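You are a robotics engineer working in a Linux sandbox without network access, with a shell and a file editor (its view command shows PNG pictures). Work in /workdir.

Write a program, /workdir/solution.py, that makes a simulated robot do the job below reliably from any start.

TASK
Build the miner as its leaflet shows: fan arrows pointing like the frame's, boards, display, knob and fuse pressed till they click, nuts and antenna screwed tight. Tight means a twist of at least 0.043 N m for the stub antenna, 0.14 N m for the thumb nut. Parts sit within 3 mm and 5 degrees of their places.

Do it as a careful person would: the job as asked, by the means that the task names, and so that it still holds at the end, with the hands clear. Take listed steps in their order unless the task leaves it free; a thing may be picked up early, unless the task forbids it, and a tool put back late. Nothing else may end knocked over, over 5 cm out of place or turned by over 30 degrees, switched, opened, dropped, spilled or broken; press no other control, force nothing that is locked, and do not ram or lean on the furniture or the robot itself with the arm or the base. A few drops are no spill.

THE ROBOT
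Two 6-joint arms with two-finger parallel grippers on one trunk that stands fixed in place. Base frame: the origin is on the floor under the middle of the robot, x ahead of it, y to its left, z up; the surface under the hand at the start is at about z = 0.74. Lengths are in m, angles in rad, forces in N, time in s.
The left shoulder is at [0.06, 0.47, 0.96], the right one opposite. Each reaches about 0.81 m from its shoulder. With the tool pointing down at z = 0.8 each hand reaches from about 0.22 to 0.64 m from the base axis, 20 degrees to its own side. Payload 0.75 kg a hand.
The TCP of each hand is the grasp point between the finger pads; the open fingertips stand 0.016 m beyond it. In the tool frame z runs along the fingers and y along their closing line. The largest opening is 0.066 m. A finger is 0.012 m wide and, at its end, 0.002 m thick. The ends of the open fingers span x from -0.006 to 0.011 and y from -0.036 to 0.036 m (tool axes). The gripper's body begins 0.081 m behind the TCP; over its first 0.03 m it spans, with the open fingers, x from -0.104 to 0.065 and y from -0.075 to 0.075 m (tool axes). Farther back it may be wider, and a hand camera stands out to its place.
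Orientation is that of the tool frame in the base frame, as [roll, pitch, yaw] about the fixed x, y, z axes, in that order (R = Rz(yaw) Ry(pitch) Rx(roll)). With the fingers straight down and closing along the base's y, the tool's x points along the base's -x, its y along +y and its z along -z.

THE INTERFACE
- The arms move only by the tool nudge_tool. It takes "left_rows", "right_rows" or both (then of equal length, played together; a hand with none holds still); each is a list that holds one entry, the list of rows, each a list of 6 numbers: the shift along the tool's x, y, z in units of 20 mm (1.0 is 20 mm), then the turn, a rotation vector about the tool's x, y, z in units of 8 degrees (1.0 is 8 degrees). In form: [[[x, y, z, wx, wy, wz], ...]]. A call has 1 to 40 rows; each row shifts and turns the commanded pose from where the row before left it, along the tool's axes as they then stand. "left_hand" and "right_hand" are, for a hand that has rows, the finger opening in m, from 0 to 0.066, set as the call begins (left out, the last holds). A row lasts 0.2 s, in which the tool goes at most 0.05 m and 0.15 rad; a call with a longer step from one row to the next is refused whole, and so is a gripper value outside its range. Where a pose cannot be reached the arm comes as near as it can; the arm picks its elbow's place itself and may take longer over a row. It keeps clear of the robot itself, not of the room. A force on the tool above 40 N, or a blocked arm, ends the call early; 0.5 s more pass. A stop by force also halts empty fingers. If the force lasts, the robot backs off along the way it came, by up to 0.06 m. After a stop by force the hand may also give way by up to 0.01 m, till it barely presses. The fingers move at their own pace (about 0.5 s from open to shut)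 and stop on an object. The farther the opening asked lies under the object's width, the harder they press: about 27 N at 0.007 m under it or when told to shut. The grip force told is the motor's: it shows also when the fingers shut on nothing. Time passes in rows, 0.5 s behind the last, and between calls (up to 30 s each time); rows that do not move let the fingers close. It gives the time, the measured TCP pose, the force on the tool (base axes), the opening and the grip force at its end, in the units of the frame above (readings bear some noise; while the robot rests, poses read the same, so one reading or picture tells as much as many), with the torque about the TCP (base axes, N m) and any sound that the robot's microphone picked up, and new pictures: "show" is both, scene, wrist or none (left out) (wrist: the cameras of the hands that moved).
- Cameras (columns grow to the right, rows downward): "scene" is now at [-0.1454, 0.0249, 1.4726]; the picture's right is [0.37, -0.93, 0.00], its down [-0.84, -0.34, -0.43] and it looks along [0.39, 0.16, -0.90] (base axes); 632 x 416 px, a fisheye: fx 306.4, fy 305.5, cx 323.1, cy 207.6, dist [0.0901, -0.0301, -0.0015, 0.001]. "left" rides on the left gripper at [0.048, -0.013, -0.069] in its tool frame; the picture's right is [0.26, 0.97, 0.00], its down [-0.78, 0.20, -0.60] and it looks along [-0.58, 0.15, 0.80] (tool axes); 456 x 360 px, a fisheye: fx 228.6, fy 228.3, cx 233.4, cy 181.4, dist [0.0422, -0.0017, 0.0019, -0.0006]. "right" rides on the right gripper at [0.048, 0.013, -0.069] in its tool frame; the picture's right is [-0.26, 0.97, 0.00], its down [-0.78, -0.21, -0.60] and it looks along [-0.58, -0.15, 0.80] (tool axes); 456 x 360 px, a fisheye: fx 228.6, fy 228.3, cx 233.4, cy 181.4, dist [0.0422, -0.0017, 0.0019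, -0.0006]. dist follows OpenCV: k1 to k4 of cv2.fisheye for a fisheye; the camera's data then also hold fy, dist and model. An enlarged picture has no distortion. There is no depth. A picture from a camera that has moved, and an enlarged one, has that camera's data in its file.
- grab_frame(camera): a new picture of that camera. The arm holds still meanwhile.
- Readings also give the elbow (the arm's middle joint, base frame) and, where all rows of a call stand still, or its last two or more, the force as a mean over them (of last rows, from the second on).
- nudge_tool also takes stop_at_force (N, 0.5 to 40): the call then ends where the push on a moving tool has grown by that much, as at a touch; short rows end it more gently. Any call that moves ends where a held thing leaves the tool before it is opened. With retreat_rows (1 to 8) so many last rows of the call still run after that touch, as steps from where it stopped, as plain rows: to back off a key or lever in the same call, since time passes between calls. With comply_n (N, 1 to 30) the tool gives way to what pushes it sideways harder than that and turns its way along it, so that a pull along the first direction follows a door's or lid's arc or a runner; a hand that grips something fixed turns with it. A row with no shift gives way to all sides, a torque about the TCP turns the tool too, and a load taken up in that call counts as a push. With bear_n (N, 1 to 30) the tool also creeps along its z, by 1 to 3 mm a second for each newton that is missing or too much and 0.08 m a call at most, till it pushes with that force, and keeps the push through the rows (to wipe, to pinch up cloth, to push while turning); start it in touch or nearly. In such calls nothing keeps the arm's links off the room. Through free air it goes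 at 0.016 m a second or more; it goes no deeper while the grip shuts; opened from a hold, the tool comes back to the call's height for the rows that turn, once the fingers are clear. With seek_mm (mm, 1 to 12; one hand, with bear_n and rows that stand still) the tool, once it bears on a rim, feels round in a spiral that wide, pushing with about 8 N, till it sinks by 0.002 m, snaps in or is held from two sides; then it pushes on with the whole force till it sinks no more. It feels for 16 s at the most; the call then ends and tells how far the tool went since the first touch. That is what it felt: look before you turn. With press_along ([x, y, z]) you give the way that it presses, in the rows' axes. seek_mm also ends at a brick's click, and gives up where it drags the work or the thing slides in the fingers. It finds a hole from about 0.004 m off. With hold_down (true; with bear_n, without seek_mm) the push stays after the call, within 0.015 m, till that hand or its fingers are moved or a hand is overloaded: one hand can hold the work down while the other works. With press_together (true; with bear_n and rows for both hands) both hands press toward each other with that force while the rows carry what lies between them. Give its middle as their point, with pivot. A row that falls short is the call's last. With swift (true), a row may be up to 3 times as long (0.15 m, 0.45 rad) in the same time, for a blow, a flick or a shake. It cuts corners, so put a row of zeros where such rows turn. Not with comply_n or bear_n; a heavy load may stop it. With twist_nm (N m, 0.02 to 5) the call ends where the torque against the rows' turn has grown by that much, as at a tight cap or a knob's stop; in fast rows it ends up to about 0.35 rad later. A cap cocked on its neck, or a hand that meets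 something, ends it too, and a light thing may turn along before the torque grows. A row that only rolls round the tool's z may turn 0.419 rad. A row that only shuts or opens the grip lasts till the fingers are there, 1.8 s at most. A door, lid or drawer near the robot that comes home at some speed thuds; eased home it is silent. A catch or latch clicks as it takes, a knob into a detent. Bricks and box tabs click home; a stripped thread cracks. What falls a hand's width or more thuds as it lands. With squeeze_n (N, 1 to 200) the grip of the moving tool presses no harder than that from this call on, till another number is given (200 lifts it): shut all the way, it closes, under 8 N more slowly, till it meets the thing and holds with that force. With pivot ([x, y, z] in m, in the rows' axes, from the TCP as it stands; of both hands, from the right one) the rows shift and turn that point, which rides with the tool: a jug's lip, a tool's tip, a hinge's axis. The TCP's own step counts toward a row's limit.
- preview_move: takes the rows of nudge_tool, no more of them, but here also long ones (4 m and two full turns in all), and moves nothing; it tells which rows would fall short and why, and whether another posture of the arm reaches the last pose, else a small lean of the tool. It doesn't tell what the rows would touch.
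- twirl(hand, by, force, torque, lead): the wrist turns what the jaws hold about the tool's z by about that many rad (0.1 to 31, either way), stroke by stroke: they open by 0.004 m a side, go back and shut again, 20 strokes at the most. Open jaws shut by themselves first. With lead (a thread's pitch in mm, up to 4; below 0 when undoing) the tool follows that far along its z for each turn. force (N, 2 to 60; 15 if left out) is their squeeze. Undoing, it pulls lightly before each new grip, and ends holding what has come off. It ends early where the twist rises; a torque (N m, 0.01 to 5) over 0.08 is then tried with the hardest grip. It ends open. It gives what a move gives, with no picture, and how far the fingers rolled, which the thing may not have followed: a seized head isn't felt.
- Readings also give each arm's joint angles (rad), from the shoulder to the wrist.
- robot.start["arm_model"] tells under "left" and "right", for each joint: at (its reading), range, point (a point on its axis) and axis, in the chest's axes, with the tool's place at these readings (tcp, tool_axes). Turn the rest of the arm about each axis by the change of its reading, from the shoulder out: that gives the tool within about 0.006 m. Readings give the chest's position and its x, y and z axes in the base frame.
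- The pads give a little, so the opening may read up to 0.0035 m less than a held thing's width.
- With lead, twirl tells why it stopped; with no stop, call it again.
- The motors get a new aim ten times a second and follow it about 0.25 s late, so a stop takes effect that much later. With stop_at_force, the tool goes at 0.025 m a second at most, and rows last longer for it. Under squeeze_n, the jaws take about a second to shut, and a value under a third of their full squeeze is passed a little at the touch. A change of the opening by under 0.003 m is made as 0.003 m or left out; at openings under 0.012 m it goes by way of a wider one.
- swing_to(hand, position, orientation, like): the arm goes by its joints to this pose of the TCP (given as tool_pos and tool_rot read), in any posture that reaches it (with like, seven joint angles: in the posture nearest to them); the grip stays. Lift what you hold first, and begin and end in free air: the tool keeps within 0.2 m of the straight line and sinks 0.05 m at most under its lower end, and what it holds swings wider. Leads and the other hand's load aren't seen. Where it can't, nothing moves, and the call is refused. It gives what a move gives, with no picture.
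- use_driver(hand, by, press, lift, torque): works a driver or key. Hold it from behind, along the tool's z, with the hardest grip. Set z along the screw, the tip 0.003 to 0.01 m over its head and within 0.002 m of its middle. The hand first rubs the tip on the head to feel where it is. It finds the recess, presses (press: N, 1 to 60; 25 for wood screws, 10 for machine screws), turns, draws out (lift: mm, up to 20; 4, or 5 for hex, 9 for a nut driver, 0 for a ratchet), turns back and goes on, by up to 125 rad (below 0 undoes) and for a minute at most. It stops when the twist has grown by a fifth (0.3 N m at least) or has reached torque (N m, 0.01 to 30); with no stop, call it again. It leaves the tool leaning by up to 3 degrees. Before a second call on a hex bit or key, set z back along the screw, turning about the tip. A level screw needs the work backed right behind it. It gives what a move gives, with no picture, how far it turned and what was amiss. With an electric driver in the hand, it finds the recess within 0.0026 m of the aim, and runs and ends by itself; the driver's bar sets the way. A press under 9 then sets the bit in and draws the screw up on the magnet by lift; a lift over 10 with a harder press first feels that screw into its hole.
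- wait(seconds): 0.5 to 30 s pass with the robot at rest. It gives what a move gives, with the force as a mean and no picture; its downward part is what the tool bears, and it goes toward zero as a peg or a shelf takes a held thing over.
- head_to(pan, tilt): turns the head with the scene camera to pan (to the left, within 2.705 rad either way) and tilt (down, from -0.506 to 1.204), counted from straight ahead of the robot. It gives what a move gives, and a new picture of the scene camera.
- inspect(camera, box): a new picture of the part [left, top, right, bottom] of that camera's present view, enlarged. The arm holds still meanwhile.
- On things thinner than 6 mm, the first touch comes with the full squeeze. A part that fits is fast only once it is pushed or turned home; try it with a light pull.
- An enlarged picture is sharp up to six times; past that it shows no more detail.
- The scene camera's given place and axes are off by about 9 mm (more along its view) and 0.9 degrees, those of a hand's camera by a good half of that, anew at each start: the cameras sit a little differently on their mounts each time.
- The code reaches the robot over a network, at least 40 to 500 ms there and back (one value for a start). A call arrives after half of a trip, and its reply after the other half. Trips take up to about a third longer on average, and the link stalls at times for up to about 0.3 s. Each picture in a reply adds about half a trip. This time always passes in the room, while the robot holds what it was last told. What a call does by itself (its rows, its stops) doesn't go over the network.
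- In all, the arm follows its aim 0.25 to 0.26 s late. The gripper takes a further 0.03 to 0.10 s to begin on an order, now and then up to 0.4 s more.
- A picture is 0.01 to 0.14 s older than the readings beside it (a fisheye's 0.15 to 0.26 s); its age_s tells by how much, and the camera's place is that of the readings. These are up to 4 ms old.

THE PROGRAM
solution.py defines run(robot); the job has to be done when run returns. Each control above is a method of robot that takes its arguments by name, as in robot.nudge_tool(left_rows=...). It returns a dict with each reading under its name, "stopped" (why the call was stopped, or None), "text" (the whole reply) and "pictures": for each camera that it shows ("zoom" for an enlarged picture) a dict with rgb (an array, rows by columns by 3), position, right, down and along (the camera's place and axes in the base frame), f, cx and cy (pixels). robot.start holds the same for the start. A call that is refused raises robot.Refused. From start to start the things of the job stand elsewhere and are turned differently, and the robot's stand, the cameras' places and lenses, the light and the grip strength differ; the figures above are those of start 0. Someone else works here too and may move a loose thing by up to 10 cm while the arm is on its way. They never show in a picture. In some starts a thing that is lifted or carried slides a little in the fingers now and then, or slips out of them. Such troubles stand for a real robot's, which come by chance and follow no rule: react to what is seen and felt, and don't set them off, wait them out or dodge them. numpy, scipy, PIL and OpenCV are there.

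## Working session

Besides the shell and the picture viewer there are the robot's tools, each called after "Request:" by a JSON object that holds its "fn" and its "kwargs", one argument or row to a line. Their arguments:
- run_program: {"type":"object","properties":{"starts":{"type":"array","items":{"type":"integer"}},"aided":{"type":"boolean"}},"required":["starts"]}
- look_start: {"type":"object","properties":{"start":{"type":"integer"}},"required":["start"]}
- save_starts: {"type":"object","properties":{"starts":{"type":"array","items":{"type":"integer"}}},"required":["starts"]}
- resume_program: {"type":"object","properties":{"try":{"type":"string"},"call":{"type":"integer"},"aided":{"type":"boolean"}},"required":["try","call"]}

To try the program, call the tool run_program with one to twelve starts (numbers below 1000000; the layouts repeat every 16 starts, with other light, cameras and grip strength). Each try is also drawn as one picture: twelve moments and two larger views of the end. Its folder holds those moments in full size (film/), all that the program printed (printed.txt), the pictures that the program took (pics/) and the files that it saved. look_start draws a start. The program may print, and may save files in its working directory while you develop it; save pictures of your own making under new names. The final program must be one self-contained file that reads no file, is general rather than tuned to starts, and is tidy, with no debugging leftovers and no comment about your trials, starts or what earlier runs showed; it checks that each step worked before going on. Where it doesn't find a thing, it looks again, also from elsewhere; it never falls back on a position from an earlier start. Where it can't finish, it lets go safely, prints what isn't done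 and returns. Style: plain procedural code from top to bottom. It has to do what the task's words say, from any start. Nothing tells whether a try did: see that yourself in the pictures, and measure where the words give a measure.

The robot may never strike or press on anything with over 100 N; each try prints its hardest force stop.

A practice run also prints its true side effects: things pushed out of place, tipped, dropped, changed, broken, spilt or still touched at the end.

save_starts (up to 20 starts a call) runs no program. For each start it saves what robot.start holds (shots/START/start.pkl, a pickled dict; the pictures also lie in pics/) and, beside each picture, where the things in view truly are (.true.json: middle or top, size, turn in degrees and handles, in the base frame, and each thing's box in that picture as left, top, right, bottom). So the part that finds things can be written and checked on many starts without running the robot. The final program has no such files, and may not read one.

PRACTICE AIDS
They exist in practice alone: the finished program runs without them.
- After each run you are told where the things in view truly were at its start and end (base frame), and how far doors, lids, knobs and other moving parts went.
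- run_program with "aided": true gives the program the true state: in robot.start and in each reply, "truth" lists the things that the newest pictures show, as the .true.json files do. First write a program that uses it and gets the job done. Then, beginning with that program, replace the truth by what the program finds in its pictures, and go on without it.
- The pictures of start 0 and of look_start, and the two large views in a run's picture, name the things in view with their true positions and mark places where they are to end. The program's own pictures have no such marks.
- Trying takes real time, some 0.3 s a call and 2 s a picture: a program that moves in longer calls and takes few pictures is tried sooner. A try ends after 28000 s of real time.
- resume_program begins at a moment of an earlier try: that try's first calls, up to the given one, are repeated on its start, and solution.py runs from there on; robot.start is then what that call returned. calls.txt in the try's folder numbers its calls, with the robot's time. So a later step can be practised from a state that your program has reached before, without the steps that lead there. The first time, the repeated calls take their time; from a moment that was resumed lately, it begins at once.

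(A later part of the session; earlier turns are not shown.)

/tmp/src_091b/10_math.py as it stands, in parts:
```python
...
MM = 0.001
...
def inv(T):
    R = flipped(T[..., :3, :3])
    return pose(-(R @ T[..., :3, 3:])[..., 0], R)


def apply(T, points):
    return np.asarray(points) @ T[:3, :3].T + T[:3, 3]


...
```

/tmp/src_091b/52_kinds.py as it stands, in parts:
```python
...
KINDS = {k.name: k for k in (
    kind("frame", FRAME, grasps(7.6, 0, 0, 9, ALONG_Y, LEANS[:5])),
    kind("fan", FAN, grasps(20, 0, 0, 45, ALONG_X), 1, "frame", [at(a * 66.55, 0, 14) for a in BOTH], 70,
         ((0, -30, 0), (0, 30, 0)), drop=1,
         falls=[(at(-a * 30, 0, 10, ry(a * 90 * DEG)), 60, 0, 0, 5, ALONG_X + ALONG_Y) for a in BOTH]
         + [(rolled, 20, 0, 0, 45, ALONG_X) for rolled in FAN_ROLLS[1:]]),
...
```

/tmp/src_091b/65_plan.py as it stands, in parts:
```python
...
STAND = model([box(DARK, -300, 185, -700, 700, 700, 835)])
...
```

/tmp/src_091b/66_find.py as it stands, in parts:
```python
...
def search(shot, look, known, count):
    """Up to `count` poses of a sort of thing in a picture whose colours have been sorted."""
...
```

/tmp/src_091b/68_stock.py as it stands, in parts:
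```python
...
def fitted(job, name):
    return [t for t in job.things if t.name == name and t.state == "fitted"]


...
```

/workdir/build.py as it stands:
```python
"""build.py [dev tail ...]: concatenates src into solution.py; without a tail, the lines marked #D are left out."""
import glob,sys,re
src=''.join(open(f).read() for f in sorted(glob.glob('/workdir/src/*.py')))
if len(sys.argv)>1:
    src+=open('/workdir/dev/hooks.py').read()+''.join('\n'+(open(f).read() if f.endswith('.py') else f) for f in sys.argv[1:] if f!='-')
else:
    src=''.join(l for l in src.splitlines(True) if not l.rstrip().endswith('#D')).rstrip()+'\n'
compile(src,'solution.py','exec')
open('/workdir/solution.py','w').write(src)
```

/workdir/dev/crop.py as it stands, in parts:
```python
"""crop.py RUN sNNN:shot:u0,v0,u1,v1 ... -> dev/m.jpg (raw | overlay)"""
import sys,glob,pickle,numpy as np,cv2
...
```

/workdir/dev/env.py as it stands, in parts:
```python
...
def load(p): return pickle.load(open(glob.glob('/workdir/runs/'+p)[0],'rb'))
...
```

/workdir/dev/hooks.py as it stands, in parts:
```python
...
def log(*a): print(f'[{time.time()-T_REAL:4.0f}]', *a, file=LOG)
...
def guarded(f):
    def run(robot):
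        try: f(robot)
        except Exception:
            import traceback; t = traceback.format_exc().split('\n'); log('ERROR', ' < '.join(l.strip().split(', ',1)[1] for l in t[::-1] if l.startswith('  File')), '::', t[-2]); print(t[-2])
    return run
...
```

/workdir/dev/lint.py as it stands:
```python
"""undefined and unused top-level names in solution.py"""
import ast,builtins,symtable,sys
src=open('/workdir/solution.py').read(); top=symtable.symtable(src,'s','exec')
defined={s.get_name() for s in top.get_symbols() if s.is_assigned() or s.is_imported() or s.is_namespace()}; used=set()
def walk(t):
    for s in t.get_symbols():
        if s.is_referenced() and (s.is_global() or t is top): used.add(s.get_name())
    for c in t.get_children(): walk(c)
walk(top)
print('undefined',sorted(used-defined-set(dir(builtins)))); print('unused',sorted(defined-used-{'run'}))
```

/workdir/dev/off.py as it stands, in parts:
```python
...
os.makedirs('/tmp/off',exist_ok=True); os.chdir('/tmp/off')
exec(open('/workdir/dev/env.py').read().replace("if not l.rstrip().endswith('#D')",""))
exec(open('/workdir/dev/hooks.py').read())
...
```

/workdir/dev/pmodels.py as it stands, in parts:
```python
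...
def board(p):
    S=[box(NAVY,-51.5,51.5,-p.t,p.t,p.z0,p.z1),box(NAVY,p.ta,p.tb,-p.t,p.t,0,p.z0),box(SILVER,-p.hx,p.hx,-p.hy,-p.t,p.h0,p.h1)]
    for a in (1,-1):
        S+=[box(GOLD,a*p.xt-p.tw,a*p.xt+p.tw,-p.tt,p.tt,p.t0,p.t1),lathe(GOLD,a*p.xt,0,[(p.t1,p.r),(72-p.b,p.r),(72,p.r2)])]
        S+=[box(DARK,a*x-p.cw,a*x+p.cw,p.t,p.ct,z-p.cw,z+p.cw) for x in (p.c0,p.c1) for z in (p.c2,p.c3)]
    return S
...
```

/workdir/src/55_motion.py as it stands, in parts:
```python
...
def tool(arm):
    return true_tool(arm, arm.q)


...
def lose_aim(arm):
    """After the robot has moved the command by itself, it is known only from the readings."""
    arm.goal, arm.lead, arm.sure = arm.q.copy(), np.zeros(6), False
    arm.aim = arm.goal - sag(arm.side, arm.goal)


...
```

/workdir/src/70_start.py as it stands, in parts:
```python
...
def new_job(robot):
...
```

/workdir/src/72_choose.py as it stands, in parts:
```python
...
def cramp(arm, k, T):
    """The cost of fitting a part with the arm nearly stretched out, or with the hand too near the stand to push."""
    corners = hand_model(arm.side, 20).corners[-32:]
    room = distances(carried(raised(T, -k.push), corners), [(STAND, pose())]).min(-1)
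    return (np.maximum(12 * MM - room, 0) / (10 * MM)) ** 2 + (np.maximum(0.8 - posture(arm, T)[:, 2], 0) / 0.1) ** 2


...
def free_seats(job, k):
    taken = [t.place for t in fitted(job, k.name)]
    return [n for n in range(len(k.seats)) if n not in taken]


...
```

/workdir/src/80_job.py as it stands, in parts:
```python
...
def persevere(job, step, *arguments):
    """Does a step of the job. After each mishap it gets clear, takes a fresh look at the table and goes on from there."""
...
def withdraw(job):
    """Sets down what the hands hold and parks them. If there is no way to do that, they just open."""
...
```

```bash
cd /workdir && for f in runs/0{64,65,66,67,68,69,71,74}_*/log.txt; do grep -B4 "left the" $f | grep "gripped\|HAND at\|left the\|watch\|hover" | awk -v f=$(basename $(dirname $f)) '{print f, $0}' | cut -c1-250; done | head -40; cat src/68_stock.py
```

```text
064_start47 [ 374]   gripped hash board 0.8 of 1.7 27.4 [-1.06 -0.35 -0.57  0.15 -0.1  -0.11]
064_start47 [ 379]   call 334 nudge_tool stopped in row 11 (left hand): the held thing left the tool; the commanded pose is now the measured one 
065_start48 [ 879]   call 768 swing_to stopped (right hand): the held thing left the tool; the commanded pose is now the measured one 
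065_start49 [ 789]   call 640 swing_to stopped (right hand): the held thing left the tool; the commanded pose is now the measured one 
067_start55 [ 493]   gripped hash board 0.7 of 1.7 33.2 [ 1.    0.11 -0.04 -0.18 -0.12 -0.07]
067_start55 [ 494]   call 362 nudge_tool stopped in row 7 (left hand): the held thing left the tool; the commanded pose is now the measured one 
067_start56 [ 461]   gripped hash board 0.6 of 1.7 32.9 [ 0.91 -0.86 -0.38  0.23  0.19 -0.01]
067_start56 [ 464]   call 348 nudge_tool stopped in row 5 (left hand): the held thing left the tool; the commanded pose is now the measured one 
068_start59 [1134]   gripped frame 7.2 of 7.6 25.3 [-0.6   0.54 -0.27 -0.12  0.03  0.29]
068_start59 [1140]   HAND at [('left', array([0.27, 0.56, 1.1 ]), 66.0, None, None), ('right', array([ 0.29, -0.02,  0.79]), 7.2, 'frame', array([ 0.41, -0.05,  0.74]))]
068_start59 [1140]   call 110 nudge_tool stopped in row 7 (right hand): the held thing left the tool; the commanded pose is now the measured one 
068_start59 [1167]   gripped frame 7.2 of 7.6 25.8 [-0.02 -0.01 -0.17  0.3  -0.11 -0.13]
068_start59 [1169]   HAND at [('left', array([0.28, 0.56, 1.1 ]), 66.0, None, None), ('right', array([ 0.31, -0.03,  0.79]), 7.2, 'frame', array([ 0.32, -0.03,  0.74]))]
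068_start59 [1169]   call 133 nudge_tool stopped in row 6 (right hand): the held thing left the tool; the commanded pose is now the measured one 
068_start63 [1895]   HAND at [('left', array([0.27, 0.56, 1.1 ]), 0.0, None, None), ('right', array([0.37, 0.01, 0.85]), 19.0, 'thumb nut', array([ 0.48, -0.12,  0.74]))]
068_start63 [1895]   call 725 nudge_tool stopped in row 13 (right hand): the held thing left the tool; the commanded pose is now the measured one 
069_start82 [ 615]   HAND at [('left', array([0.28, 0.56, 1.1 ]), 1.3, 'fan guard', array([0.41, 0.18, 0.75]))]
069_start82 [ 615]   call 394 nudge_tool stopped in row 15 (left hand): the held thing left the tool; the commanded pose is now the measured one heard: thud
069_start83 [ 263]   gripped frame 7.0 of 7.6 26.2 [-0.87 -0.39  0.37  0.25 -0.11 -0.08]
069_start83 [ 266]   HAND at [('left', array([0.42, 0.1 , 0.79]), 7.0, 'frame', array([0.42, 0.09, 0.74]))]
069_start83 [ 266]   call 101 nudge_tool stopped in row 5 (left hand): the held thing left the tool; the commanded pose is now the measured one 
071_start103 [ 516]   gripped hash board 0.8 of 1.7 32.8 [ 0.28 -0.49 -0.07 -0.18 -0.02 -0.2 ]
071_start103 [ 516]   HAND at [('left', array([0.33, 0.23, 0.81]), 0.8, 'hash board', array([0.33, 0.22, 0.74]))]
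071_start103 [ 516]   call 363 nudge_tool stopped in row 6 (left hand): the held thing left the tool; the commanded pose is now the measured one 
071_start105 [ 632]   gripped bus bar 10.9 of 12 28.6 [-0.72 -0.4  -0.63  0.06 -0.26 -0.08]
071_start105 [ 635]   HAND at [('left', array([0.27, 0.56, 1.1 ]), 65.7, None, None), ('right', array([ 0.37, -0.05,  0.79]), 10.9, 'bus bar', array([ 0.38, -0.04,  0.74]))]
071_start105 [ 635]   call 459 nudge_tool stopped in row 11 (right hand): the held thing left the tool; the commanded pose is now the measured one 
074_start126 [1267]   HAND at [('left', array([0.27, 0.56, 1.1 ]), 65.6, None, None), ('right', array([ 0.38, -0.01,  0.85]), 18.4, None, None)]
074_start126 [1267]   call 876 swing_to stopped (right hand): the held thing left the tool; the commanded pose is now the measured one 
074_start126 [1290]   HAND at [('left', array([ 0.22, -0.04,  0.84]), 0.0, None, None), ('right', array([ 0.36, -0.02,  0.85]), 18.4, None, None)]
074_start126 [1290]   call 896 swing_to stopped (right hand): the held thing left the tool; the commanded pose is now the measured one 
074_start126 [1430]   HAND at [('left', array([0.27, 0.56, 1.1 ]), 65.6, None, None), ('right', array([ 0.28, -0.56,  1.09]), 18.2, 'thumb nut', array([ 0.35, -0.03,  0.83]))]
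074_start126 [1430]   call 951 nudge_tool stopped in row 35 (right hand): the held thing left the tool; the commanded pose is now the measured one 
# ---------------------------------------------------------------- keeping track of what lies where

def new_thing(name, T):
    k = KINDS.get(name)
    return Record(name=name, kind=k, model=(k or LOOKS[name]).model, T=on_table(k, T) if k else T, state="loose",
                  on_frame=pose(), rack=None, place=0, refits=0, tumbled=False)


DECK_TOP = TABLE + 86 * MM


def on_table(k, T):
    """The pose in which a thing seen at T rests on the bare table or deck, or T itself if it lies on something else."""
    for rest, turned, level in product(k.rests + k.falls, k.turns[:2], (TABLE, DECK_TOP)):
        upright = T @ inv(rest @ turned)
        if tilt(upright) < 3 * DEG and abs(upright[2, 3] - level) < 4 * MM:
            return pose((*upright[:2, 3], level), rz(heading(upright))) @ rest @ turned
    return T


def loose(job, name):
    return [t for t in job.things if t.name == name and t.state == "loose"]


def fitted(job, name):
    return [t for t in job.things if t.name == name and t.state == "fitted"]


def racked(job, rack):
    """The parts that stand in a rack, or in the frame."""
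    return [t for t in job.things if t.rack is rack]


def miner(job):
    return [t for frame in fitted(job, "frame") for t in [frame] + racked(job, frame)]


def lacking(job, name):
    """How many things of a sort have not been found."""
    return (LOOKS[name].count if name in LOOKS else len(KINDS[name].seats)) - sum(t.name == name for t in job.things)


def forget(job, thing):
    job.things = [t for t in job.things if t is not thing]


def lose(job, thing):
    forget(job, thing)
    job.lost.append(thing.name)


def in_view(job, skip=()):
    return [(STAND, pose())] + hands(job) + known_things(job, skip)


def look_for(job, name):
    """How to find a thing. One that has been lost may also have toppled."""
    return FALLEN_LOOKS.get(name, LOOKS.get(name)) if name in job.lost else LOOKS.get(name)


def check_known(job, shot):
    """Follows the loose things that have shifted a little, and forgets those that have gone."""
    for thing in [t for t in job.things if t.state == "loose" and look_for(job, t.name) and not t.rack]:
        look, known = look_for(job, thing.name), in_view(job, [thing])
        found = judged(shot, look, slid(shot, look, thing.T, 12, known)[1], known)
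        shift = norm(pixels(shot, apply(found.T, look.model.outline)) - pixels(shot, apply(thing.T, look.model.outline))).mean()
        if found.mark > look.enough and shift * shot.grain > 5 and look.sweep > 1:
            thing.T = new_thing(thing.name, found.T).T
        elif found.mark > look.enough and shift * shot.grain > 5:
            thing.T = pose((*found.T[:2, 3], thing.T[2, 3]), thing.T[:3, :3])
        elif found.mark < 0.6 * look.enough and likeness(shot, look.model, thing.T, known)[1] > 0.6:
            log('  gone', thing.name, found.mark)  #D
            forget(job, thing)


def move_group(group, T):
    """Takes over a new pose of the first of some things that stand together on the table."""
    change = pose((*T[:2, 3], 0), rz(heading(T) - heading(group[0].T))) @ pose((*-group[0].T[:2, 3], 0))
    for thing in group:
        thing.T = change @ thing.T


def check_group(job, shot, group):
    """Follows things that stand together, as the miner's or a rack's do, if they have been pushed elsewhere."""
    origin, known = group[0].T, in_view(job, group)
    look = looks_of("", model([s for t in group for s in placed(t.model, inv(origin) @ t.T)]), "", 0, 0, (0, 0, 0), 120, enough=0.42)
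    found = judged(shot, look, slid(shot, look, origin, 12, known)[1], known)
    if found.mark < look.enough:
        found = max(found, best_pose(shot, look, pixels(shot, origin[:3, 3]), known), key=lambda f: f.mark)
    log('  group', group[0].name, mmdeg(gap(origin, found.T)), found.mark)  #D
    if found.mark > 0.3 and norm(apply(found.T, look.model.outline) - apply(origin, look.model.outline)).max() > 6 * MM:
        move_group(group, found.T)
        job.doubt = 10


def racks(job):
    return [t for t in job.things if t.state == "fixed"]


def niches(job, k):
    """The empty places in the racks and in the miner that a part of this sort can drop into, each with its rack."""
    places = [(rack.T @ T, rack) for rack in racks(job) for name, T in RACKED[rack.name][1] if name == k.name]
    places += [(raised(base.T @ seat, 3 * bool(k.push or k.twist)), miner(job)[0]) for base in fitted(job, k.base) for seat in k.seats]
    return [(T, rack) for T, rack in places if all(norm((t.T - T)[:3, 3]) > 8 * MM for t in job.things if t.kind is k)]


def check_niches(job, shot, k):
    for T, rack in niches(job, k):
        found = fit(k.model, T, spread(2, 1.5), shot, 5, in_view(job))
        log('   niche', k.name, mmdeg(gap(T, found.T)), round(found.score, 2), found.count)  #D
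        if lacking(job, k.name) and found.score > 0.45 and found.count > 60 and norm((found.T - T)[:3, 3]) < 6 * MM:
            job.things.append(new_thing(k.name, T))
            job.things[-1].rack = rack


def add_missing(job, shot):
    for k in KINDS.values():
        if k.base and lacking(job, k.name) and (k.name in job.lost or not k.rests):
            check_niches(job, shot, k)
    for name in dict.fromkeys([*LOOKS, *job.lost]):
        look = look_for(job, name)
        for T in search(shot, look, in_view(job), lacking(job, name)) if look and lacking(job, name) else ():
            job.things.append(new_thing(name, T))
            job.things[-1].tumbled = name in job.lost
            if name in RACKED:
                unpack(job, job.things[-1])


def unpack(job, rack):
    """Takes a rack apart into itself and the parts that stand in it."""
    rack.model, parts = RACKED[rack.name]
    rack.T, rack.state = pose((*rack.T[:2, 3], TABLE), rz(heading(rack.T))), "fixed"
    for name, T in parts:
        job.things.append(new_thing(name, rack.T @ T))
        job.things[-1].rack = rack


def walls(outline, leaflet):
    """Tall boxes behind those sides of an outline that face the robot. The leaflet leans back; stacked cartons may jut out."""
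    boxes = []
    for a, b in zip(outline, np.roll(outline, -1, axis=0)):
        length, along = norm(b - a) / MM, unit(b - a)
        if length > 30 and along[1] < -0.6:
            boxes.append((model([box(WHITE, 0, length, 0 if leaflet else -8, 120, 0, 280)]),
                          pose((*a, TABLE), rz(np.arctan2(along[1], along[0])) @ rx(-18 * DEG * leaflet))))
    return boxes


def map_the_rest(job, shot):
    """Puts boxes round whatever else stands on the mat, and notes the places that the picture does not make clear."""
    places = np.moveaxis(np.mgrid[0.2:0.84:0.004, -0.66:0.66:0.004, TABLE:TABLE + 0.5][..., 0], 0, -1)
    uv = pixels(shot, places).astype(np.float32)
    mat, red, hidden = (cv2.remap(mask.astype(np.uint8), uv, None, cv2.INTER_NEAREST)
                        for mask in (shot.shades == 0, shot.shades == SHADES.index("red"), cover(shot, in_view(job))))
    table = cv2.fillConvexPoly(np.zeros_like(mat), cv2.convexHull(cv2.findNonZero(cv2.erode(mat, np.ones((5, 5))))), 1)
    strange = cv2.morphologyEx(table & ~mat & ~hidden & 1, cv2.MORPH_OPEN, np.ones((3, 3)))
    job.scenery, job.strange = [], []
    for contour in cv2.findContours(strange, cv2.RETR_EXTERNAL, cv2.CHAIN_APPROX_SIMPLE)[0]:
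        points = places[contour[:, 0, 1], contour[:, 0, 0], :2].astype(np.float32)
        if points[:, 0].max() > 0.78:
            leaflet = cv2.mean(red, cv2.drawContours(np.zeros_like(red), [contour], 0, 1, -1))[0] < 0.1
            job.scenery += walls(cv2.approxPolyDP(cv2.convexHull(points), 0.008, True)[:, 0], leaflet)
        else:
            (x, y), (length, width), angle = cv2.minAreaRect(points / np.float32(MM))
            job.scenery.append((model([box(WHITE, -length / 2, length / 2, -width / 2, width / 2, 0, 12)]), at(x, y, TABLE / MM, rz(angle * DEG))))
            job.strange.append((x * MM, y * MM, TABLE))
    blind = raised(pose(places[::5, ::5][(table & hidden)[::5, ::5] > 0]), 8)[:, :3, 3]
    job.blind = blind[(distances(blind, obstacles(job)) > 8 * MM) & (np.abs(blind[:, 0] - 0.5) < 0.25)]


def survey(job):
    """Parks the arms and brings the list of things up to date by the head's camera."""
    park(job)
    shot = sort_colours(panorama(job))
    groups = [[rack] + racked(job, rack) for rack in racks(job)]
    for group in filter(None, groups + [miner(job)]):
        check_group(job, shot, group)
    check_known(job, shot)
    add_missing(job, shot)
    map_the_rest(job, shot)
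    job.surveyed = True
    log_survey(job, shot)  #D


def look_around(job, name):
    """Looks with the hands' cameras where the head sees badly, till no thing of this sort is lacking."""
    likely = job.strange + [apply(T, KINDS[name].model.middle) for T, _ in (niches(job, KINDS[name]) if name in KINDS else ())]
    places = np.array([*np.repeat(np.reshape(likely, (-1, 3)), 20, axis=0), *job.blind])
    while len(places) and lacking(job, name):
        near = norm(places[:, None] - places) < 0.1
        near = near[near.sum(1).argmax()]
        points, places = np.unique(places[near], axis=0), places[~near]
        arm = job.arms[int(points[:, 1].mean() < 0)]
        watch(job, arm, points[::len(points) // 8 + 1], [other(job, arm).q], 70, (0.22, 0.27, 0.33))
        shot = shoot(job, arm.eye, points, 70)
        if shot:
            add_missing(job, sort_colours(shot))
            log_survey(job, shot)  #D


def shows_arrow(job, eye, fan, T):
    """Whether a camera sees the dark arrow on top of a fan that is taken to be at T; None if it cannot see that side."""
    side = np.moveaxis(np.mgrid[-6:7, -9:10, 60:61], 0, -1)[:, :, 0] * MM
    facing = unit(eye_pose(eye)[:3, 3] - apply(T, side[6, 9])) @ T[:3, 2] > 0.25
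    shot = shoot(job, eye, apply(T, FAN.outline)) if facing else None
    if shot is None:
        return None
    known = in_view(job, [fan])
    T = fit(FAN, T, spread(3, 2), shot, 8, known).T
    uv = np.clip(pixels(shot, apply(T, side)), 0, shot.size - 1)
    if (cast([(FAN, T), *known], shot, uv.reshape(-1, 2))[2] != 0).mean() > 0.2:
        return None
    light = shot.rgb[uv[..., 1].astype(int), uv[..., 0].astype(int)].mean((0, 2))
    log('  arrow?', eye.name, T[:3, 2], light.round()); show('arrow', shot, [(FAN, T)])  #D
    return light[6:13].min() < 0.75 * min(light[:3].mean(), light[-3:].mean())


def find_arrow(job, fan):
    """Finds out on which of its four sides a fan that has tumbled has its arrow."""
    arm, unseen = job.arms[int(fan.T[1, 3] < 0)], []
    for T in sorted(fan.T @ FAN_ROLLS, key=lambda T: T[:3, 2] @ (1, 0, -2)):
        shown = shows_arrow(job, job.head, fan, T)
        if shown is None and T[2, 2] > -0.5:
            watch(job, arm, apply(T, np.array([(0, y, 56) for y in (-8, 0, 8)]) * MM), [other(job, arm).q], 40)
            shown = shows_arrow(job, arm.eye, fan, T)
        if shown:
            unseen = [T]
            break
        unseen += [T] * (shown is None)
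    fan.T, fan.tumbled = (unseen or [fan.T])[-1], False
```

```bash
cd /workdir
cat > dev/t_inj.py <<'E'
INJ = Record(rng=np.random.default_rng(int(os.getcwd().split('start')[-1]) + 1000 * int(os.getcwd().split('/')[-1][:3])), arm=None, done=[])
ODDS = {'frame': 0.1, 'fan': 0.2, 'fan guard': 0.2, 'hash board': 0.25, 'bus bar': 0.15, 'side panel': 0.2, 'deck': 0.3, 'thumb nut': 0.2}
_play, _shut_on = play, shut_on
def shut_on(job, arm, k, g, T, way):
    _shut_on(job, arm, k, g, T, way); INJ.arm = None
    if k.name not in INJ.done and INJ.rng.uniform() < ODDS.get(k.name, 0.3):
        INJ.count, INJ.arm = int(INJ.rng.integers(4, 24)), arm
def play(job, arm, aims, rest=1, opening=None, **options):
    if arm is INJ.arm and arm.held and len(aims):
        if len(aims) > INJ.count + 1:
            n, INJ.arm = INJ.count, None; INJ.done.append(arm.held.name)
            _play(job, arm, aims[:n + 1], rest=0)
            _play(job, arm, aims[n + 1:n + 2], rest=2, opening=arm.width + 6)
            log('INJECT', arm.held.name, (tool(arm) @ arm.grip)[:3, 3].round(3).tolist(), 'in frame', [((inv(f.T) @ tool(arm) @ arm.grip)[:3, 3] / MM).round() for f in fitted(job, 'frame')])
            reply = _play(job, arm, [], rest=4, opening=0); lose_aim(arm)
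            return reply
        INJ.count -= len(aims)
    return _play(job, arm, aims, rest, opening, **options)

def run(robot):
    job = new_job(robot)
    persevere(job, get_ready)
    persevere(job, set_up_frame)
    for k in list(KINDS.values())[1:]:
        try:
            if fitted(job, k.base): persevere(job, fit_all, k)
        except (Stuck, robot.Refused) as reason:
            log('STUCK', reason); withdraw(job)
    withdraw(job)
    print(INJ.done, 'undone', ["%s (%d)" % (k.name, len(free_seats(job, k))) for k in KINDS.values() if free_seats(job, k)])
run = guarded(run)
E
cat dev/ev.sh; python3 build.py dev/t_inj.py && python3 dev/lint.py
```

```text
#!/bin/bash
# ev.sh RUN: one line of events per start
for d in /workdir/runs/$1*; do echo "== $(basename $d) L$(( ${d##*start} % 16 )) $(tail -1 $d/log.txt | cut -c1-6) fitted $(grep -c FITTED $d/log.txt) pokes $(grep -c poked $d/log.txt)"
grep -E "TROUBLE|ERROR|DRAW|REFUSED|gone|stopped|thud|crack|STUCK|HAND" $d/log.txt | sed -E 's/ +/ /g; s/; the commanded pose.*//; s/line [0-9]+, in //g' | cut -c1-${2:-190}; done
undefined []
unused ['dump_trace', 'keep', 'restore', 'sys', 'trace', 'true_things']
```

Request:
{"fn": "run_program", "kwargs": {
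  "starts": [128,129,130,132,133,134],
  "aided": true
}}

```text
start 128: the program ran to its end; ended at 3606 s after 1993 calls; force stops 1, the hardest at 42 N; side effects: none; picture: runs/093_start128/film.png
truly, at the start (base frame, m): miner frame middle [0.415, 0.1, 0.786], turned -90.0 degrees; case fan middle [0.554, 0.406, 0.77], turned -65.0 degrees; case fan middle [0.279, 0.442, 0.77], turned -6.0 degrees; fan guard middle [0.402, 0.287, 0.78], turned -96.0 degrees; fan guard middle [0.43, 0.285, 0.78], turned -96.0 degrees; copper bus bar middle [0.508, -0.003, 0.744], turned 111.0 degrees; copper bus bar middle [0.516, 0.052, 0.744], turned -116.0 degrees; side panel middle [0.457, 0.282, 0.784], turned -96.0 degrees; side panel middle [0.485, 0.279, 0.784], turned -96.0 degrees; top deck middle [0.47, -0.131, 0.766], turned -95.0 degrees; hash board middle [0.213, 0.251, 0.78], turned -103.0 degrees; hash board middle [0.248, 0.243, 0.78], turned -103.0 degrees; hash board middle [0.283, 0.235, 0.78], turned -103.0 degrees; thumb nut middle [0.565, -0.134, 0.746], turned 134.0 degrees; control board middle [0.36, -0.132, 0.748], turned 22.0 degrees; display module middle [0.61, -0.321, 0.744], turned 60.0 degrees
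truly, at the end (base frame, m): miner frame middle [0.269, 0.044, 0.786], turned 89.0 degrees; case fan middle [0.27, 0.111, 0.784], turned 90.0 degrees; case fan middle [0.269, -0.022, 0.784], turned 90.0 degrees; fan guard middle [0.27, 0.125, 0.789], turned 179.0 degrees; fan guard middle [0.269, -0.037, 0.789], turned -1.0 degrees; side panel middle [0.23, 0.045, 0.785], turned 89.0 degrees; side panel middle [0.309, 0.044, 0.785], turned 90.0 degrees; top deck middle [0.27, 0.043, 0.839], turned 89.0 degrees; hash board middle [0.251, 0.044, 0.786], turned 89.0 degrees; hash board middle [0.273, 0.044, 0.788], turned 89.0 degrees; hash board middle [0.307, 0.223, 0.75], turned -92.0 degrees; thumb nut middle [0.232, 0.115, 0.835], turned -148.0 degrees; control board middle [0.286, 0.037, 0.842], turned 89.0 degrees; display module middle [0.286, 0.027, 0.844], turned 89.0 degrees; speed knob middle [0.282, 0.086, 0.754], turned -139.0 degrees; fuse middle [0.293, 0.102, 0.841], turned 89.0 degrees
['knob', 'hash board', 'deck', 'thumb nut', 'control board'] undone ['hash board (2)', 'knob (1)']

start 129: the program ran to its end; ended at 2153 s after 959 calls; force stops 0; side effects: mn control is still touched; picture: runs/093_start129/film.png
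truly, at the start (base frame, m): miner frame middle [0.464, -0.045, 0.786], turned -47.0 degrees; case fan middle [0.278, 0.193, 0.77], turned 158.0 degrees; case fan middle [0.326, 0.386, 0.77], turned 111.0 degrees; fan guard middle [0.443, 0.18, 0.78], turned -101.0 degrees; fan guard middle [0.471, 0.175, 0.78], turned -101.0 degrees; copper bus bar middle [0.456, -0.37, 0.744], turned 20.0 degrees; copper bus bar middle [0.29, -0.539, 0.744], turned 178.0 degrees; side panel middle [0.498, 0.17, 0.784], turned -101.0 degrees; side panel middle [0.526, 0.165, 0.784], turned -101.0 degrees; top deck middle [0.274, -0.244, 0.76], turned -59.0 degrees; hash board middle [0.239, 0.076, 0.78], turned -117.0 degrees; hash board middle [0.271, 0.06, 0.78], turned -117.0 degrees; hash board middle [0.303, 0.044, 0.78], turned -117.0 degrees; thumb nut middle [0.527, -0.167, 0.746], turned 77.0 degrees; control board middle [0.601, -0.346, 0.748], turned -150.0 degrees; display module middle [0.684, -0.41, 0.744], turned -44.0 degrees
truly, at the end (base frame, m): miner frame middle [0.399, -0.023, 0.786], turned 76.0 degrees; case fan middle [0.383, -0.087, 0.784], turned 76.0 degrees; case fan middle [0.416, 0.041, 0.784], turned 76.0 degrees; fan guard middle [0.419, 0.055, 0.789], turned -14.0 degrees; fan guard middle [0.379, -0.101, 0.789], turned -14.0 degrees; copper bus bar middle [0.392, -0.053, 0.819], turned 75.0 degrees; side panel middle [0.361, -0.013, 0.785], turned -104.0 degrees; side panel middle [0.438, -0.033, 0.785], turned -104.0 degrees; top deck middle [0.4, -0.023, 0.838], turned 76.0 degrees; hash board middle [0.381, -0.019, 0.786], turned 76.0 degrees; hash board middle [0.403, -0.024, 0.786], turned 76.0 degrees; hash board middle [0.317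, 0.049, 0.76], turned -137.0 degrees; thumb nut middle [0.419, -0.1, 0.833], turned 32.0 degrees; control board middle [0.599, -0.344, 0.783], turned -150.0 degrees; display module middle [0.684, -0.41, 0.744], turned -44.0 degrees; stub antenna middle [0.559, -0.403, 0.768], turned -68.0 degrees
UnboundLocalError: cannot access local variable 'reply' where it is not associated with a value

start 130: the program ran to its end; ended at 2476 s after 1424 calls; force stops 0; side effects: none; picture: runs/093_start130/film.png
truly, at the start (base frame, m): miner frame middle [0.406, -0.043, 0.786], turned -93.0 degrees; case fan middle [0.476, 0.355, 0.77], turned -148.0 degrees; case fan middle [0.592, 0.243, 0.77], turned 85.0 degrees; fan guard middle [0.377, 0.18, 0.78], turned -77.0 degrees; fan guard middle [0.404, 0.187, 0.78], turned -77.0 degrees; copper bus bar middle [0.293, -0.101, 0.744], turned 2.0 degrees; copper bus bar middle [0.305, -0.517, 0.744], turned -58.0 degrees; side panel middle [0.432, 0.193, 0.784], turned -77.0 degrees; side panel middle [0.459, 0.199, 0.784], turned -77.0 degrees; top deck middle [0.536, -0.345, 0.761], turned 19.0 degrees; hash board middle [0.223, 0.143, 0.78], turned -77.0 degrees; hash board middle [0.258, 0.151, 0.78], turned -77.0 degrees; hash board middle [0.293, 0.159, 0.78], turned -77.0 degrees; thumb nut middle [0.387, -0.235, 0.746], turned 87.0 degrees; thumb nut middle [0.494, 0.003, 0.746], turned -164.0 degrees; control board middle [0.362, -0.254, 0.757], turned -178.0 degrees
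truly, at the end (base frame, m): miner frame middle [0.295, 0.02, 0.786], turned 20.0 degrees; case fan middle [0.357, 0.043, 0.784], turned 21.0 degrees; case fan middle [0.232, -0.003, 0.784], turned 21.0 degrees; fan guard middle [0.37, 0.048, 0.789], turned 110.0 degrees; fan guard middle [0.219, -0.008, 0.789], turned 110.0 degrees; copper bus bar middle [0.267, 0.009, 0.819], turned 21.0 degrees; side panel middle [0.281, 0.056, 0.785], turned 20.0 degrees; side panel middle [0.309, -0.018, 0.785], turned 20.0 degrees; top deck middle [0.294, 0.02, 0.838], turned 20.0 degrees; hash board middle [0.296, 0.016, 0.786], turned 20.0 degrees; hash board middle [0.245, 0.153, 0.779], turned -65.0 degrees; hash board middle [0.288, 0.037, 0.786], turned 20.0 degrees; thumb nut middle [0.347, 0.08, 0.833], turned -24.0 degrees; thumb nut middle [0.242, -0.041, 0.833], turned 160.0 degrees; control board middle [0.294, 0.003, 0.842], turned 20.0 degrees; display module middle [0.285, -0.001, 0.842], turned 19.0 degrees
['hash board', 'thumb nut', 'knob', 'antenna'] undone ['hash board (1)']

start 132: the program ran to its end; ended at 2513 s after 1394 calls; force stops 0; side effects: none; picture: runs/093_start132/film.png
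truly, at the start (base frame, m): miner frame middle [0.545, 0.097, 0.786], turned -88.0 degrees; case fan middle [0.404, 0.469, 0.77], turned -7.0 degrees; case fan middle [0.563, 0.462, 0.77], turned -144.0 degrees; fan guard middle [0.504, 0.294, 0.78], turned -101.0 degrees; fan guard middle [0.532, 0.289, 0.78], turned -101.0 degrees; copper bus bar middle [0.447, 0.128, 0.744], turned 145.0 degrees; copper bus bar middle [0.37, -0.043, 0.744], turned 14.0 degrees; side panel middle [0.559, 0.283, 0.784], turned -101.0 degrees; side panel middle [0.587, 0.278, 0.784], turned -101.0 degrees; top deck middle [0.536, -0.123, 0.766], turned 44.0 degrees; hash board middle [0.296, 0.268, 0.78], turned -112.0 degrees; hash board middle [0.329, 0.254, 0.78], turned -112.0 degrees; hash board middle [0.363, 0.241, 0.78], turned -112.0 degrees; thumb nut middle [0.627, -0.337, 0.746], turned 89.0 degrees; thumb nut middle [0.309, 0.109, 0.746], turned 22.0 degrees; control board middle [0.458, -0.272, 0.751], turned 72.0 degrees
truly, at the end (base frame, m): miner frame middle [0.271, 0.065, 0.786], turned 88.0 degrees; case fan middle [0.274, 0.132, 0.784], turned 88.0 degrees; fan guard middle [0.274, 0.146, 0.789], turned 178.0 degrees; fan guard middle [0.267, -0.016, 0.789], turned -2.0 degrees; copper bus bar middle [0.272, 0.095, 0.819], turned -92.0 degrees; copper bus bar middle [0.269, 0.036, 0.819], turned 88.0 degrees; side panel middle [0.231, 0.067, 0.785], turned 88.0 degrees; side panel middle [0.479, 0.197, 0.754], turned 179.0 degrees; top deck middle [0.271, 0.065, 0.838], turned 88.0 degrees; hash board middle [0.275, 0.065, 0.786], turned 87.0 degrees; hash board middle [0.253, 0.066, 0.786], turned 87.0 degrees; hash board middle [0.297, 0.064,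 0.786], turned 88.0 degrees; thumb nut middle [0.236, 0.136, 0.833], turned -92.0 degrees; thumb nut middle [0.306, -0.007, 0.833], turned -51.0 degrees; control board middle [0.287, 0.058, 0.842], turned 88.0 degrees; display module middle [0.287, 0.048, 0.842], turned 88.0 degrees
['thumb nut', 'side panel', 'deck', 'control board', 'fuse'] undone ['side panel (1)']

start 133: the program ran to its end; ended at 3029 s after 1564 calls; force stops 0; side effects: none; picture: runs/093_start133/film.png
truly, at the start (base frame, m): miner frame middle [0.491, -0.066, 0.786], turned -83.0 degrees; case fan middle [0.326, 0.345, 0.77], turned 48.0 degrees; case fan middle [0.672, 0.205, 0.77], turned 98.0 degrees; fan guard middle [0.486, 0.195, 0.78], turned -92.0 degrees; fan guard middle [0.514, 0.194, 0.78], turned -92.0 degrees; copper bus bar middle [0.727, -0.369, 0.744], turned -134.0 degrees; copper bus bar middle [0.612, -0.078, 0.744], turned 17.0 degrees; side panel middle [0.542, 0.193, 0.784], turned -92.0 degrees; side panel middle [0.57, 0.192, 0.784], turned -92.0 degrees; top deck middle [0.486, -0.228, 0.763], turned 7.0 degrees; hash board middle [0.312, 0.201, 0.78], turned -120.0 degrees; hash board middle [0.343, 0.183, 0.78], turned -120.0 degrees; hash board middle [0.374, 0.165, 0.78], turned -120.0 degrees; thumb nut middle [0.601, 0.015, 0.746], turned -155.0 degrees; control board middle [0.255, -0.426, 0.758], turned 151.0 degrees; display module middle [0.482, -0.468, 0.744], turned 27.0 degrees
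truly, at the end (base frame, m): miner frame middle [0.272, -0.004, 0.786], turned 77.0 degrees; case fan middle [0.287, 0.061, 0.784], turned 77.0 degrees; case fan middle [0.256, -0.069, 0.784], turned 76.0 degrees; fan guard middle [0.29, 0.075, 0.789], turned 167.0 degrees; fan guard middle [0.253, -0.082, 0.789], turned -13.0 degrees; copper bus bar middle [0.713, -0.296, 0.744], turned -85.0 degrees; side panel middle [0.233, 0.005, 0.785], turned 77.0 degrees; side panel middle [0.31, -0.013, 0.785], turned -103.0 degrees; top deck middle [0.272, -0.003, 0.838], turned 76.0 degrees; hash board middle [0.275, -0.005, 0.786], turned 76.0 degrees; hash board middle [0.346, 0.182, 0.764], turned -119.0 degrees; hash board middle [0.254, 0.001, 0.786], turned 77.0 degrees; thumb nut middle [0.251, 0.073, 0.833], turned -52.0 degrees; thumb nut middle [0.611, -0.393, 0.749], turned 95.0 degrees; control board middle [0.286, -0.013, 0.842], turned 76.0 degrees; display module middle [0.283, -0.022, 0.842], turned 76.0 degrees
['hash board', 'bus bar', 'thumb nut'] undone ['hash board (1)', 'bus bar (1)', 'thumb nut (1)']

start 134: the program ran to its end; ended at 2293 s after 1222 calls; force stops 0; side effects: none; picture: runs/093_start134/film.png
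truly, at the start (base frame, m): miner frame middle [0.421, 0.119, 0.786], turned 52.0 degrees; case fan middle [0.361, 0.546, 0.77], turned -33.0 degrees; case fan middle [0.28, 0.375, 0.77], turned 102.0 degrees; fan guard middle [0.418, 0.367, 0.78], turned -88.0 degrees; fan guard middle [0.446, 0.368, 0.78], turned -88.0 degrees; copper bus bar middle [0.282, 0.074, 0.744], turned -117.0 degrees; copper bus bar middle [0.535, -0.236, 0.744], turned -162.0 degrees; side panel middle [0.473, 0.369, 0.784], turned -88.0 degrees; side panel middle [0.501, 0.37, 0.784], turned -88.0 degrees; top deck middle [0.391, -0.12, 0.766], turned 87.0 degrees; hash board middle [0.212, 0.229, 0.78], turned -96.0 degrees; hash board middle [0.247, 0.225, 0.78], turned -96.0 degrees; hash board middle [0.283, 0.222, 0.78], turned -96.0 degrees; thumb nut middle [0.384, -0.339, 0.746], turned -147.0 degrees; thumb nut middle [0.497, -0.343, 0.746], turned 92.0 degrees; control board middle [0.553, -0.304, 0.748], turned 71.0 degrees
truly, at the end (base frame, m): miner frame middle [0.25, -0.009, 0.786], turned 89.0 degrees; case fan middle [0.251, 0.058, 0.784], turned 89.0 degrees; case fan middle [0.248, -0.076, 0.784], turned 89.0 degrees; fan guard middle [0.251, 0.072, 0.789], turned 179.0 degrees; fan guard middle [0.248, -0.09, 0.789], turned -1.0 degrees; copper bus bar middle [0.25, 0.02, 0.819], turned 89.0 degrees; copper bus bar middle [0.249, -0.039, 0.819], turned -91.0 degrees; side panel middle [0.21, -0.008, 0.785], turned 89.0 degrees; side panel middle [0.289, -0.01, 0.785], turned 89.0 degrees; top deck middle [0.249, -0.009, 0.838], turned 89.0 degrees; hash board middle [0.231, -0.009, 0.786], turned 89.0 degrees; hash board middle [0.275, -0.01, 0.786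], turned 89.0 degrees; hash board middle [0.253, -0.009, 0.786], turned 89.0 degrees; thumb nut middle [0.286, -0.08, 0.833], turned -162.0 degrees; thumb nut middle [0.213, 0.062, 0.833], turned 67.0 degrees; control board middle [0.265, -0.016, 0.842], turned 89.0 degrees
['bus bar', 'control board', 'fuse'] undone []
```

```bash
cd /workdir; sed -i 's/TROUBLE|ERROR/INJECT|TROUBLE|ERROR/' dev/ev.sh; dev/ev.sh 093 150 | sed 's/^\[ *[0-9]*\] //' | grep -v "has slipped\|heard: thud$" | uniq -c | cut -c4-170
```

```text
   1 == 093_start128 L0 [2460] fitted 17 pokes 46
   1 DRAW board rack [7.32 0. 0. ] [62. 62.79 62. 63.18 62. ]
   1 INJECT knob [0.456, 0.106, 0.84] in frame []
   1 INJECT hash board [0.305, 0.216, 0.825] in frame [array([174., -27., 85.])]
   2 TROUBLE the hash board does not go in
   1 call 513 nudge_tool stopped in row 4 (right hand): the force on the tool passed its limit at 42 N (the readings are from after the stop)
   1 TROUBLE the hash board does not go in
   2 TROUBLE the fingers missed the hash board
   1 TROUBLE the hash board does not go in
   1 STUCK the hash board does not go in
   2 TROUBLE the bus bar does not go in
   1 TROUBLE the bus bar does not sit right
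   2 TROUBLE the bus bar does not go in
   1 INJECT deck [0.417, -0.024, 0.878] in frame [array([ -79., -147., 138.])]
   1 INJECT thumb nut [0.374, 0.003, 0.81] in frame [array([ -49., -107., 70.])]
   1 HAND at [('left', array([0.22, 0.12, 0.85]), 18.9, None, None)]
   1 call 1473 swing_to stopped (left hand): the held thing left the tool
   1 INJECT control board [0.357, -0.136, 0.792] in frame [array([-179., -90., 52.])]
   7 TROUBLE a knob is not to be found
   1 STUCK a knob is not to be found
   1 == 093_start129 L1 [2183] fitted 13 pokes 13
   1 INJECT fan [0.275, 0.189, 0.78] in frame [array([173., 177., 40.])]
   1 INJECT hash board [0.319, 0.047, 0.852] in frame [array([ 52., 98., 112.])]
   6 TROUBLE no hand can take the hash board to its place
   1 STUCK no hand can take the hash board to its place
   1 ERROR play < play < follow < passes < travel < hover < fit_part < carry_out < fit_all < persevere < run < run :: UnboundLocalError: cannot acce
   1 == 093_start130 L2 [1862] fitted 18 pokes 20
   1 INJECT hash board [0.265, 0.149, 0.794] in frame [array([ -0., 132., 54.])]
   1 TROUBLE no hand can take the hash board to its place
   1 gone hash board 0.04931509092198769
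   1 TROUBLE no hand can take the hash board to its place
   1 gone hash board 0.04842347705680611
   1 TROUBLE no hand can take the hash board to its place
   1 gone hash board 0.0022084580062143515
   1 TROUBLE no hand can take the hash board to its place
   1 gone hash board 0.04932010762519506
   1 TROUBLE no hand can take the hash board to its place
   1 gone hash board 0.04846679150099292
   1 TROUBLE no hand can take the hash board to its place
   1 STUCK no hand can take the hash board to its place
   1 TROUBLE the deck is not where it was
   1 gone hash board 0.25531771845360063
   1 INJECT thumb nut [0.441, -0.059, 0.812] in frame [array([ 114., -115., 72.])]
   1 INJECT knob [0.401, -0.413, 0.783] in frame [array([ -34., -443., 43.])]
   1 INJECT antenna [0.36, -0.382, 0.815] in frame [array([ -61., -400., 75.])]
   1 == 093_start132 L4 [1786] fitted 18 pokes 19
   1 INJECT thumb nut [0.398, 0.359, 0.804] in frame []
   1 INJECT side panel [0.485, 0.153, 0.815] in frame [array([ 95., -205., 75.])]
   1 INJECT deck [0.424, 0.029, 0.767] in frame [array([ -29., -146., 27.])]
   1 INJECT control board [0.452, -0.165, 0.768] in frame [array([-222., -175., 28.])]
   4 TROUBLE a side panel is not to be found
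   1 STUCK a side panel is not to be found
   1 INJECT fuse [0.409, -0.358, 0.781] in frame [array([-411., -151., 41.])]
   1 == 093_start133 L5 [1932] fitted 16 pokes 16
   1 INJECT hash board [0.348, 0.175, 0.815] in frame [array([192., -24., 75.])]
   1 TROUBLE no hand can take the hash board to its place
   1 gone hash board 0.015296110625639622
   1 gone hash board 0.2697781581403528
   1 TROUBLE the control board is not where it was
   3 TROUBLE a hash board is not to be found
   1 TROUBLE no hand can take the hash board to its place
   1 STUCK no hand can take the hash board to its place
   1 gone hash board 0.1350105423343738
   1 INJECT bus bar [0.717, -0.352, 0.879] in frame [array([-223., -515., 139.])]
   4 TROUBLE the fingers missed the bus bar
   1 TROUBLE the bus bar lies otherwise than it seemed to
   1 TROUBLE the fingers missed the bus bar
   1 STUCK the fingers missed the bus bar
   1 INJECT thumb nut [0.609, -0.401, 0.769] in frame [array([-298., -423., 29.])]
   6 TROUBLE the thumb nut is not where it was
   1 STUCK the thumb nut is not where it was
   1 == 093_start134 L6 [1671] fitted 19 pokes 19
   1 DRAW board rack [12.92 0. 0. ] [66.38 65.97 62.76 60. 58.8 ]
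   1 TROUBLE the bus bar is not where it was
   1 INJECT bus bar [0.439, -0.132, 0.842] in frame [array([-132., -177., 102.])]
   1 INJECT control board [0.527, -0.262, 0.82] in frame [array([-241., -289., 80.])]
   1 INJECT fuse [0.46, -0.085, 0.772] in frame [array([ -67., -216., 32.])]
   1 HAND at [('left', array([ 0.45, -0.09, 0.79]), 18.0, 'fuse', array([ 0.46, -0.1 , 0.74]))]
   1 call 1137 nudge_tool stopped in row 11 (left hand): the held thing left the tool
```

```bash
cd /workdir && python3 - <<'E'
exec(open('/workdir/dev/env.py').read())
import re,os
def pans(d):
    return sorted(glob.glob(f'runs/{d}/p[0-9]*.jpg'))
ims=[]
for d,P in (('093_start128',(0.307,0.223,0.75)),('093_start129',(0.317,0.049,0.76)),('093_start130',(0.245,0.153,0.779)),('093_start133',(0.346,0.182,0.764)),('093_start132',(0.479,0.197,0.754)),('093_start128',(0.282,0.086,0.754)),('093_start133',(0.713,-0.296,0.744)),('093_start133',(0.611,-0.393,0.749))):
    big=[f for f in pans(d) if cv2.imread(f).shape[1]>1000]
    t0=[os.path.getmtime(f) for f in glob.glob(f'runs/{d}/cp_*trouble.pkl')]
    if len(ims)<4:
        L=open(f'runs/{d}/log.txt').read(); n=int(re.search(r'INJECT hash board.*?checkpoint (\d+)_trouble',L,re.S)[1]); t=os.path.getmtime(f'runs/{d}/cp_{n:04d}_trouble.pkl')
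        f=[f for f in big if os.path.getmtime(f)>t][0]
    else: f=big[-1]
    if len(ims)==5: f=big[1]; P=(0.456,0.106,0.75)
    c=pickle.load(open(f[:-3]+'pkl','rb')); im=cv2.imread(f); p=apply(inv(c['T']),np.array(P)); u,v=(p[:2]/p[2]*c['f']+(c['cx'],c['cy']))
    r=150 if len(ims)<6 else 90
    crop=cv2.getRectSubPix(im,(2*r,2*r),(u,v)); crop=cv2.resize((255*(crop/255.)**0.7).astype(np.uint8),(450,450),interpolation=cv2.INTER_CUBIC); cv2.putText(crop,d[9:]+' '+f[-8:-4],(5,20),0,0.6,(0,255,255),2); ims.append(crop)
cv2.imwrite('dev/m.jpg',np.vstack([np.hstack(ims[:4]),np.hstack(ims[4:])]))
E
```

```text
(no output)
```

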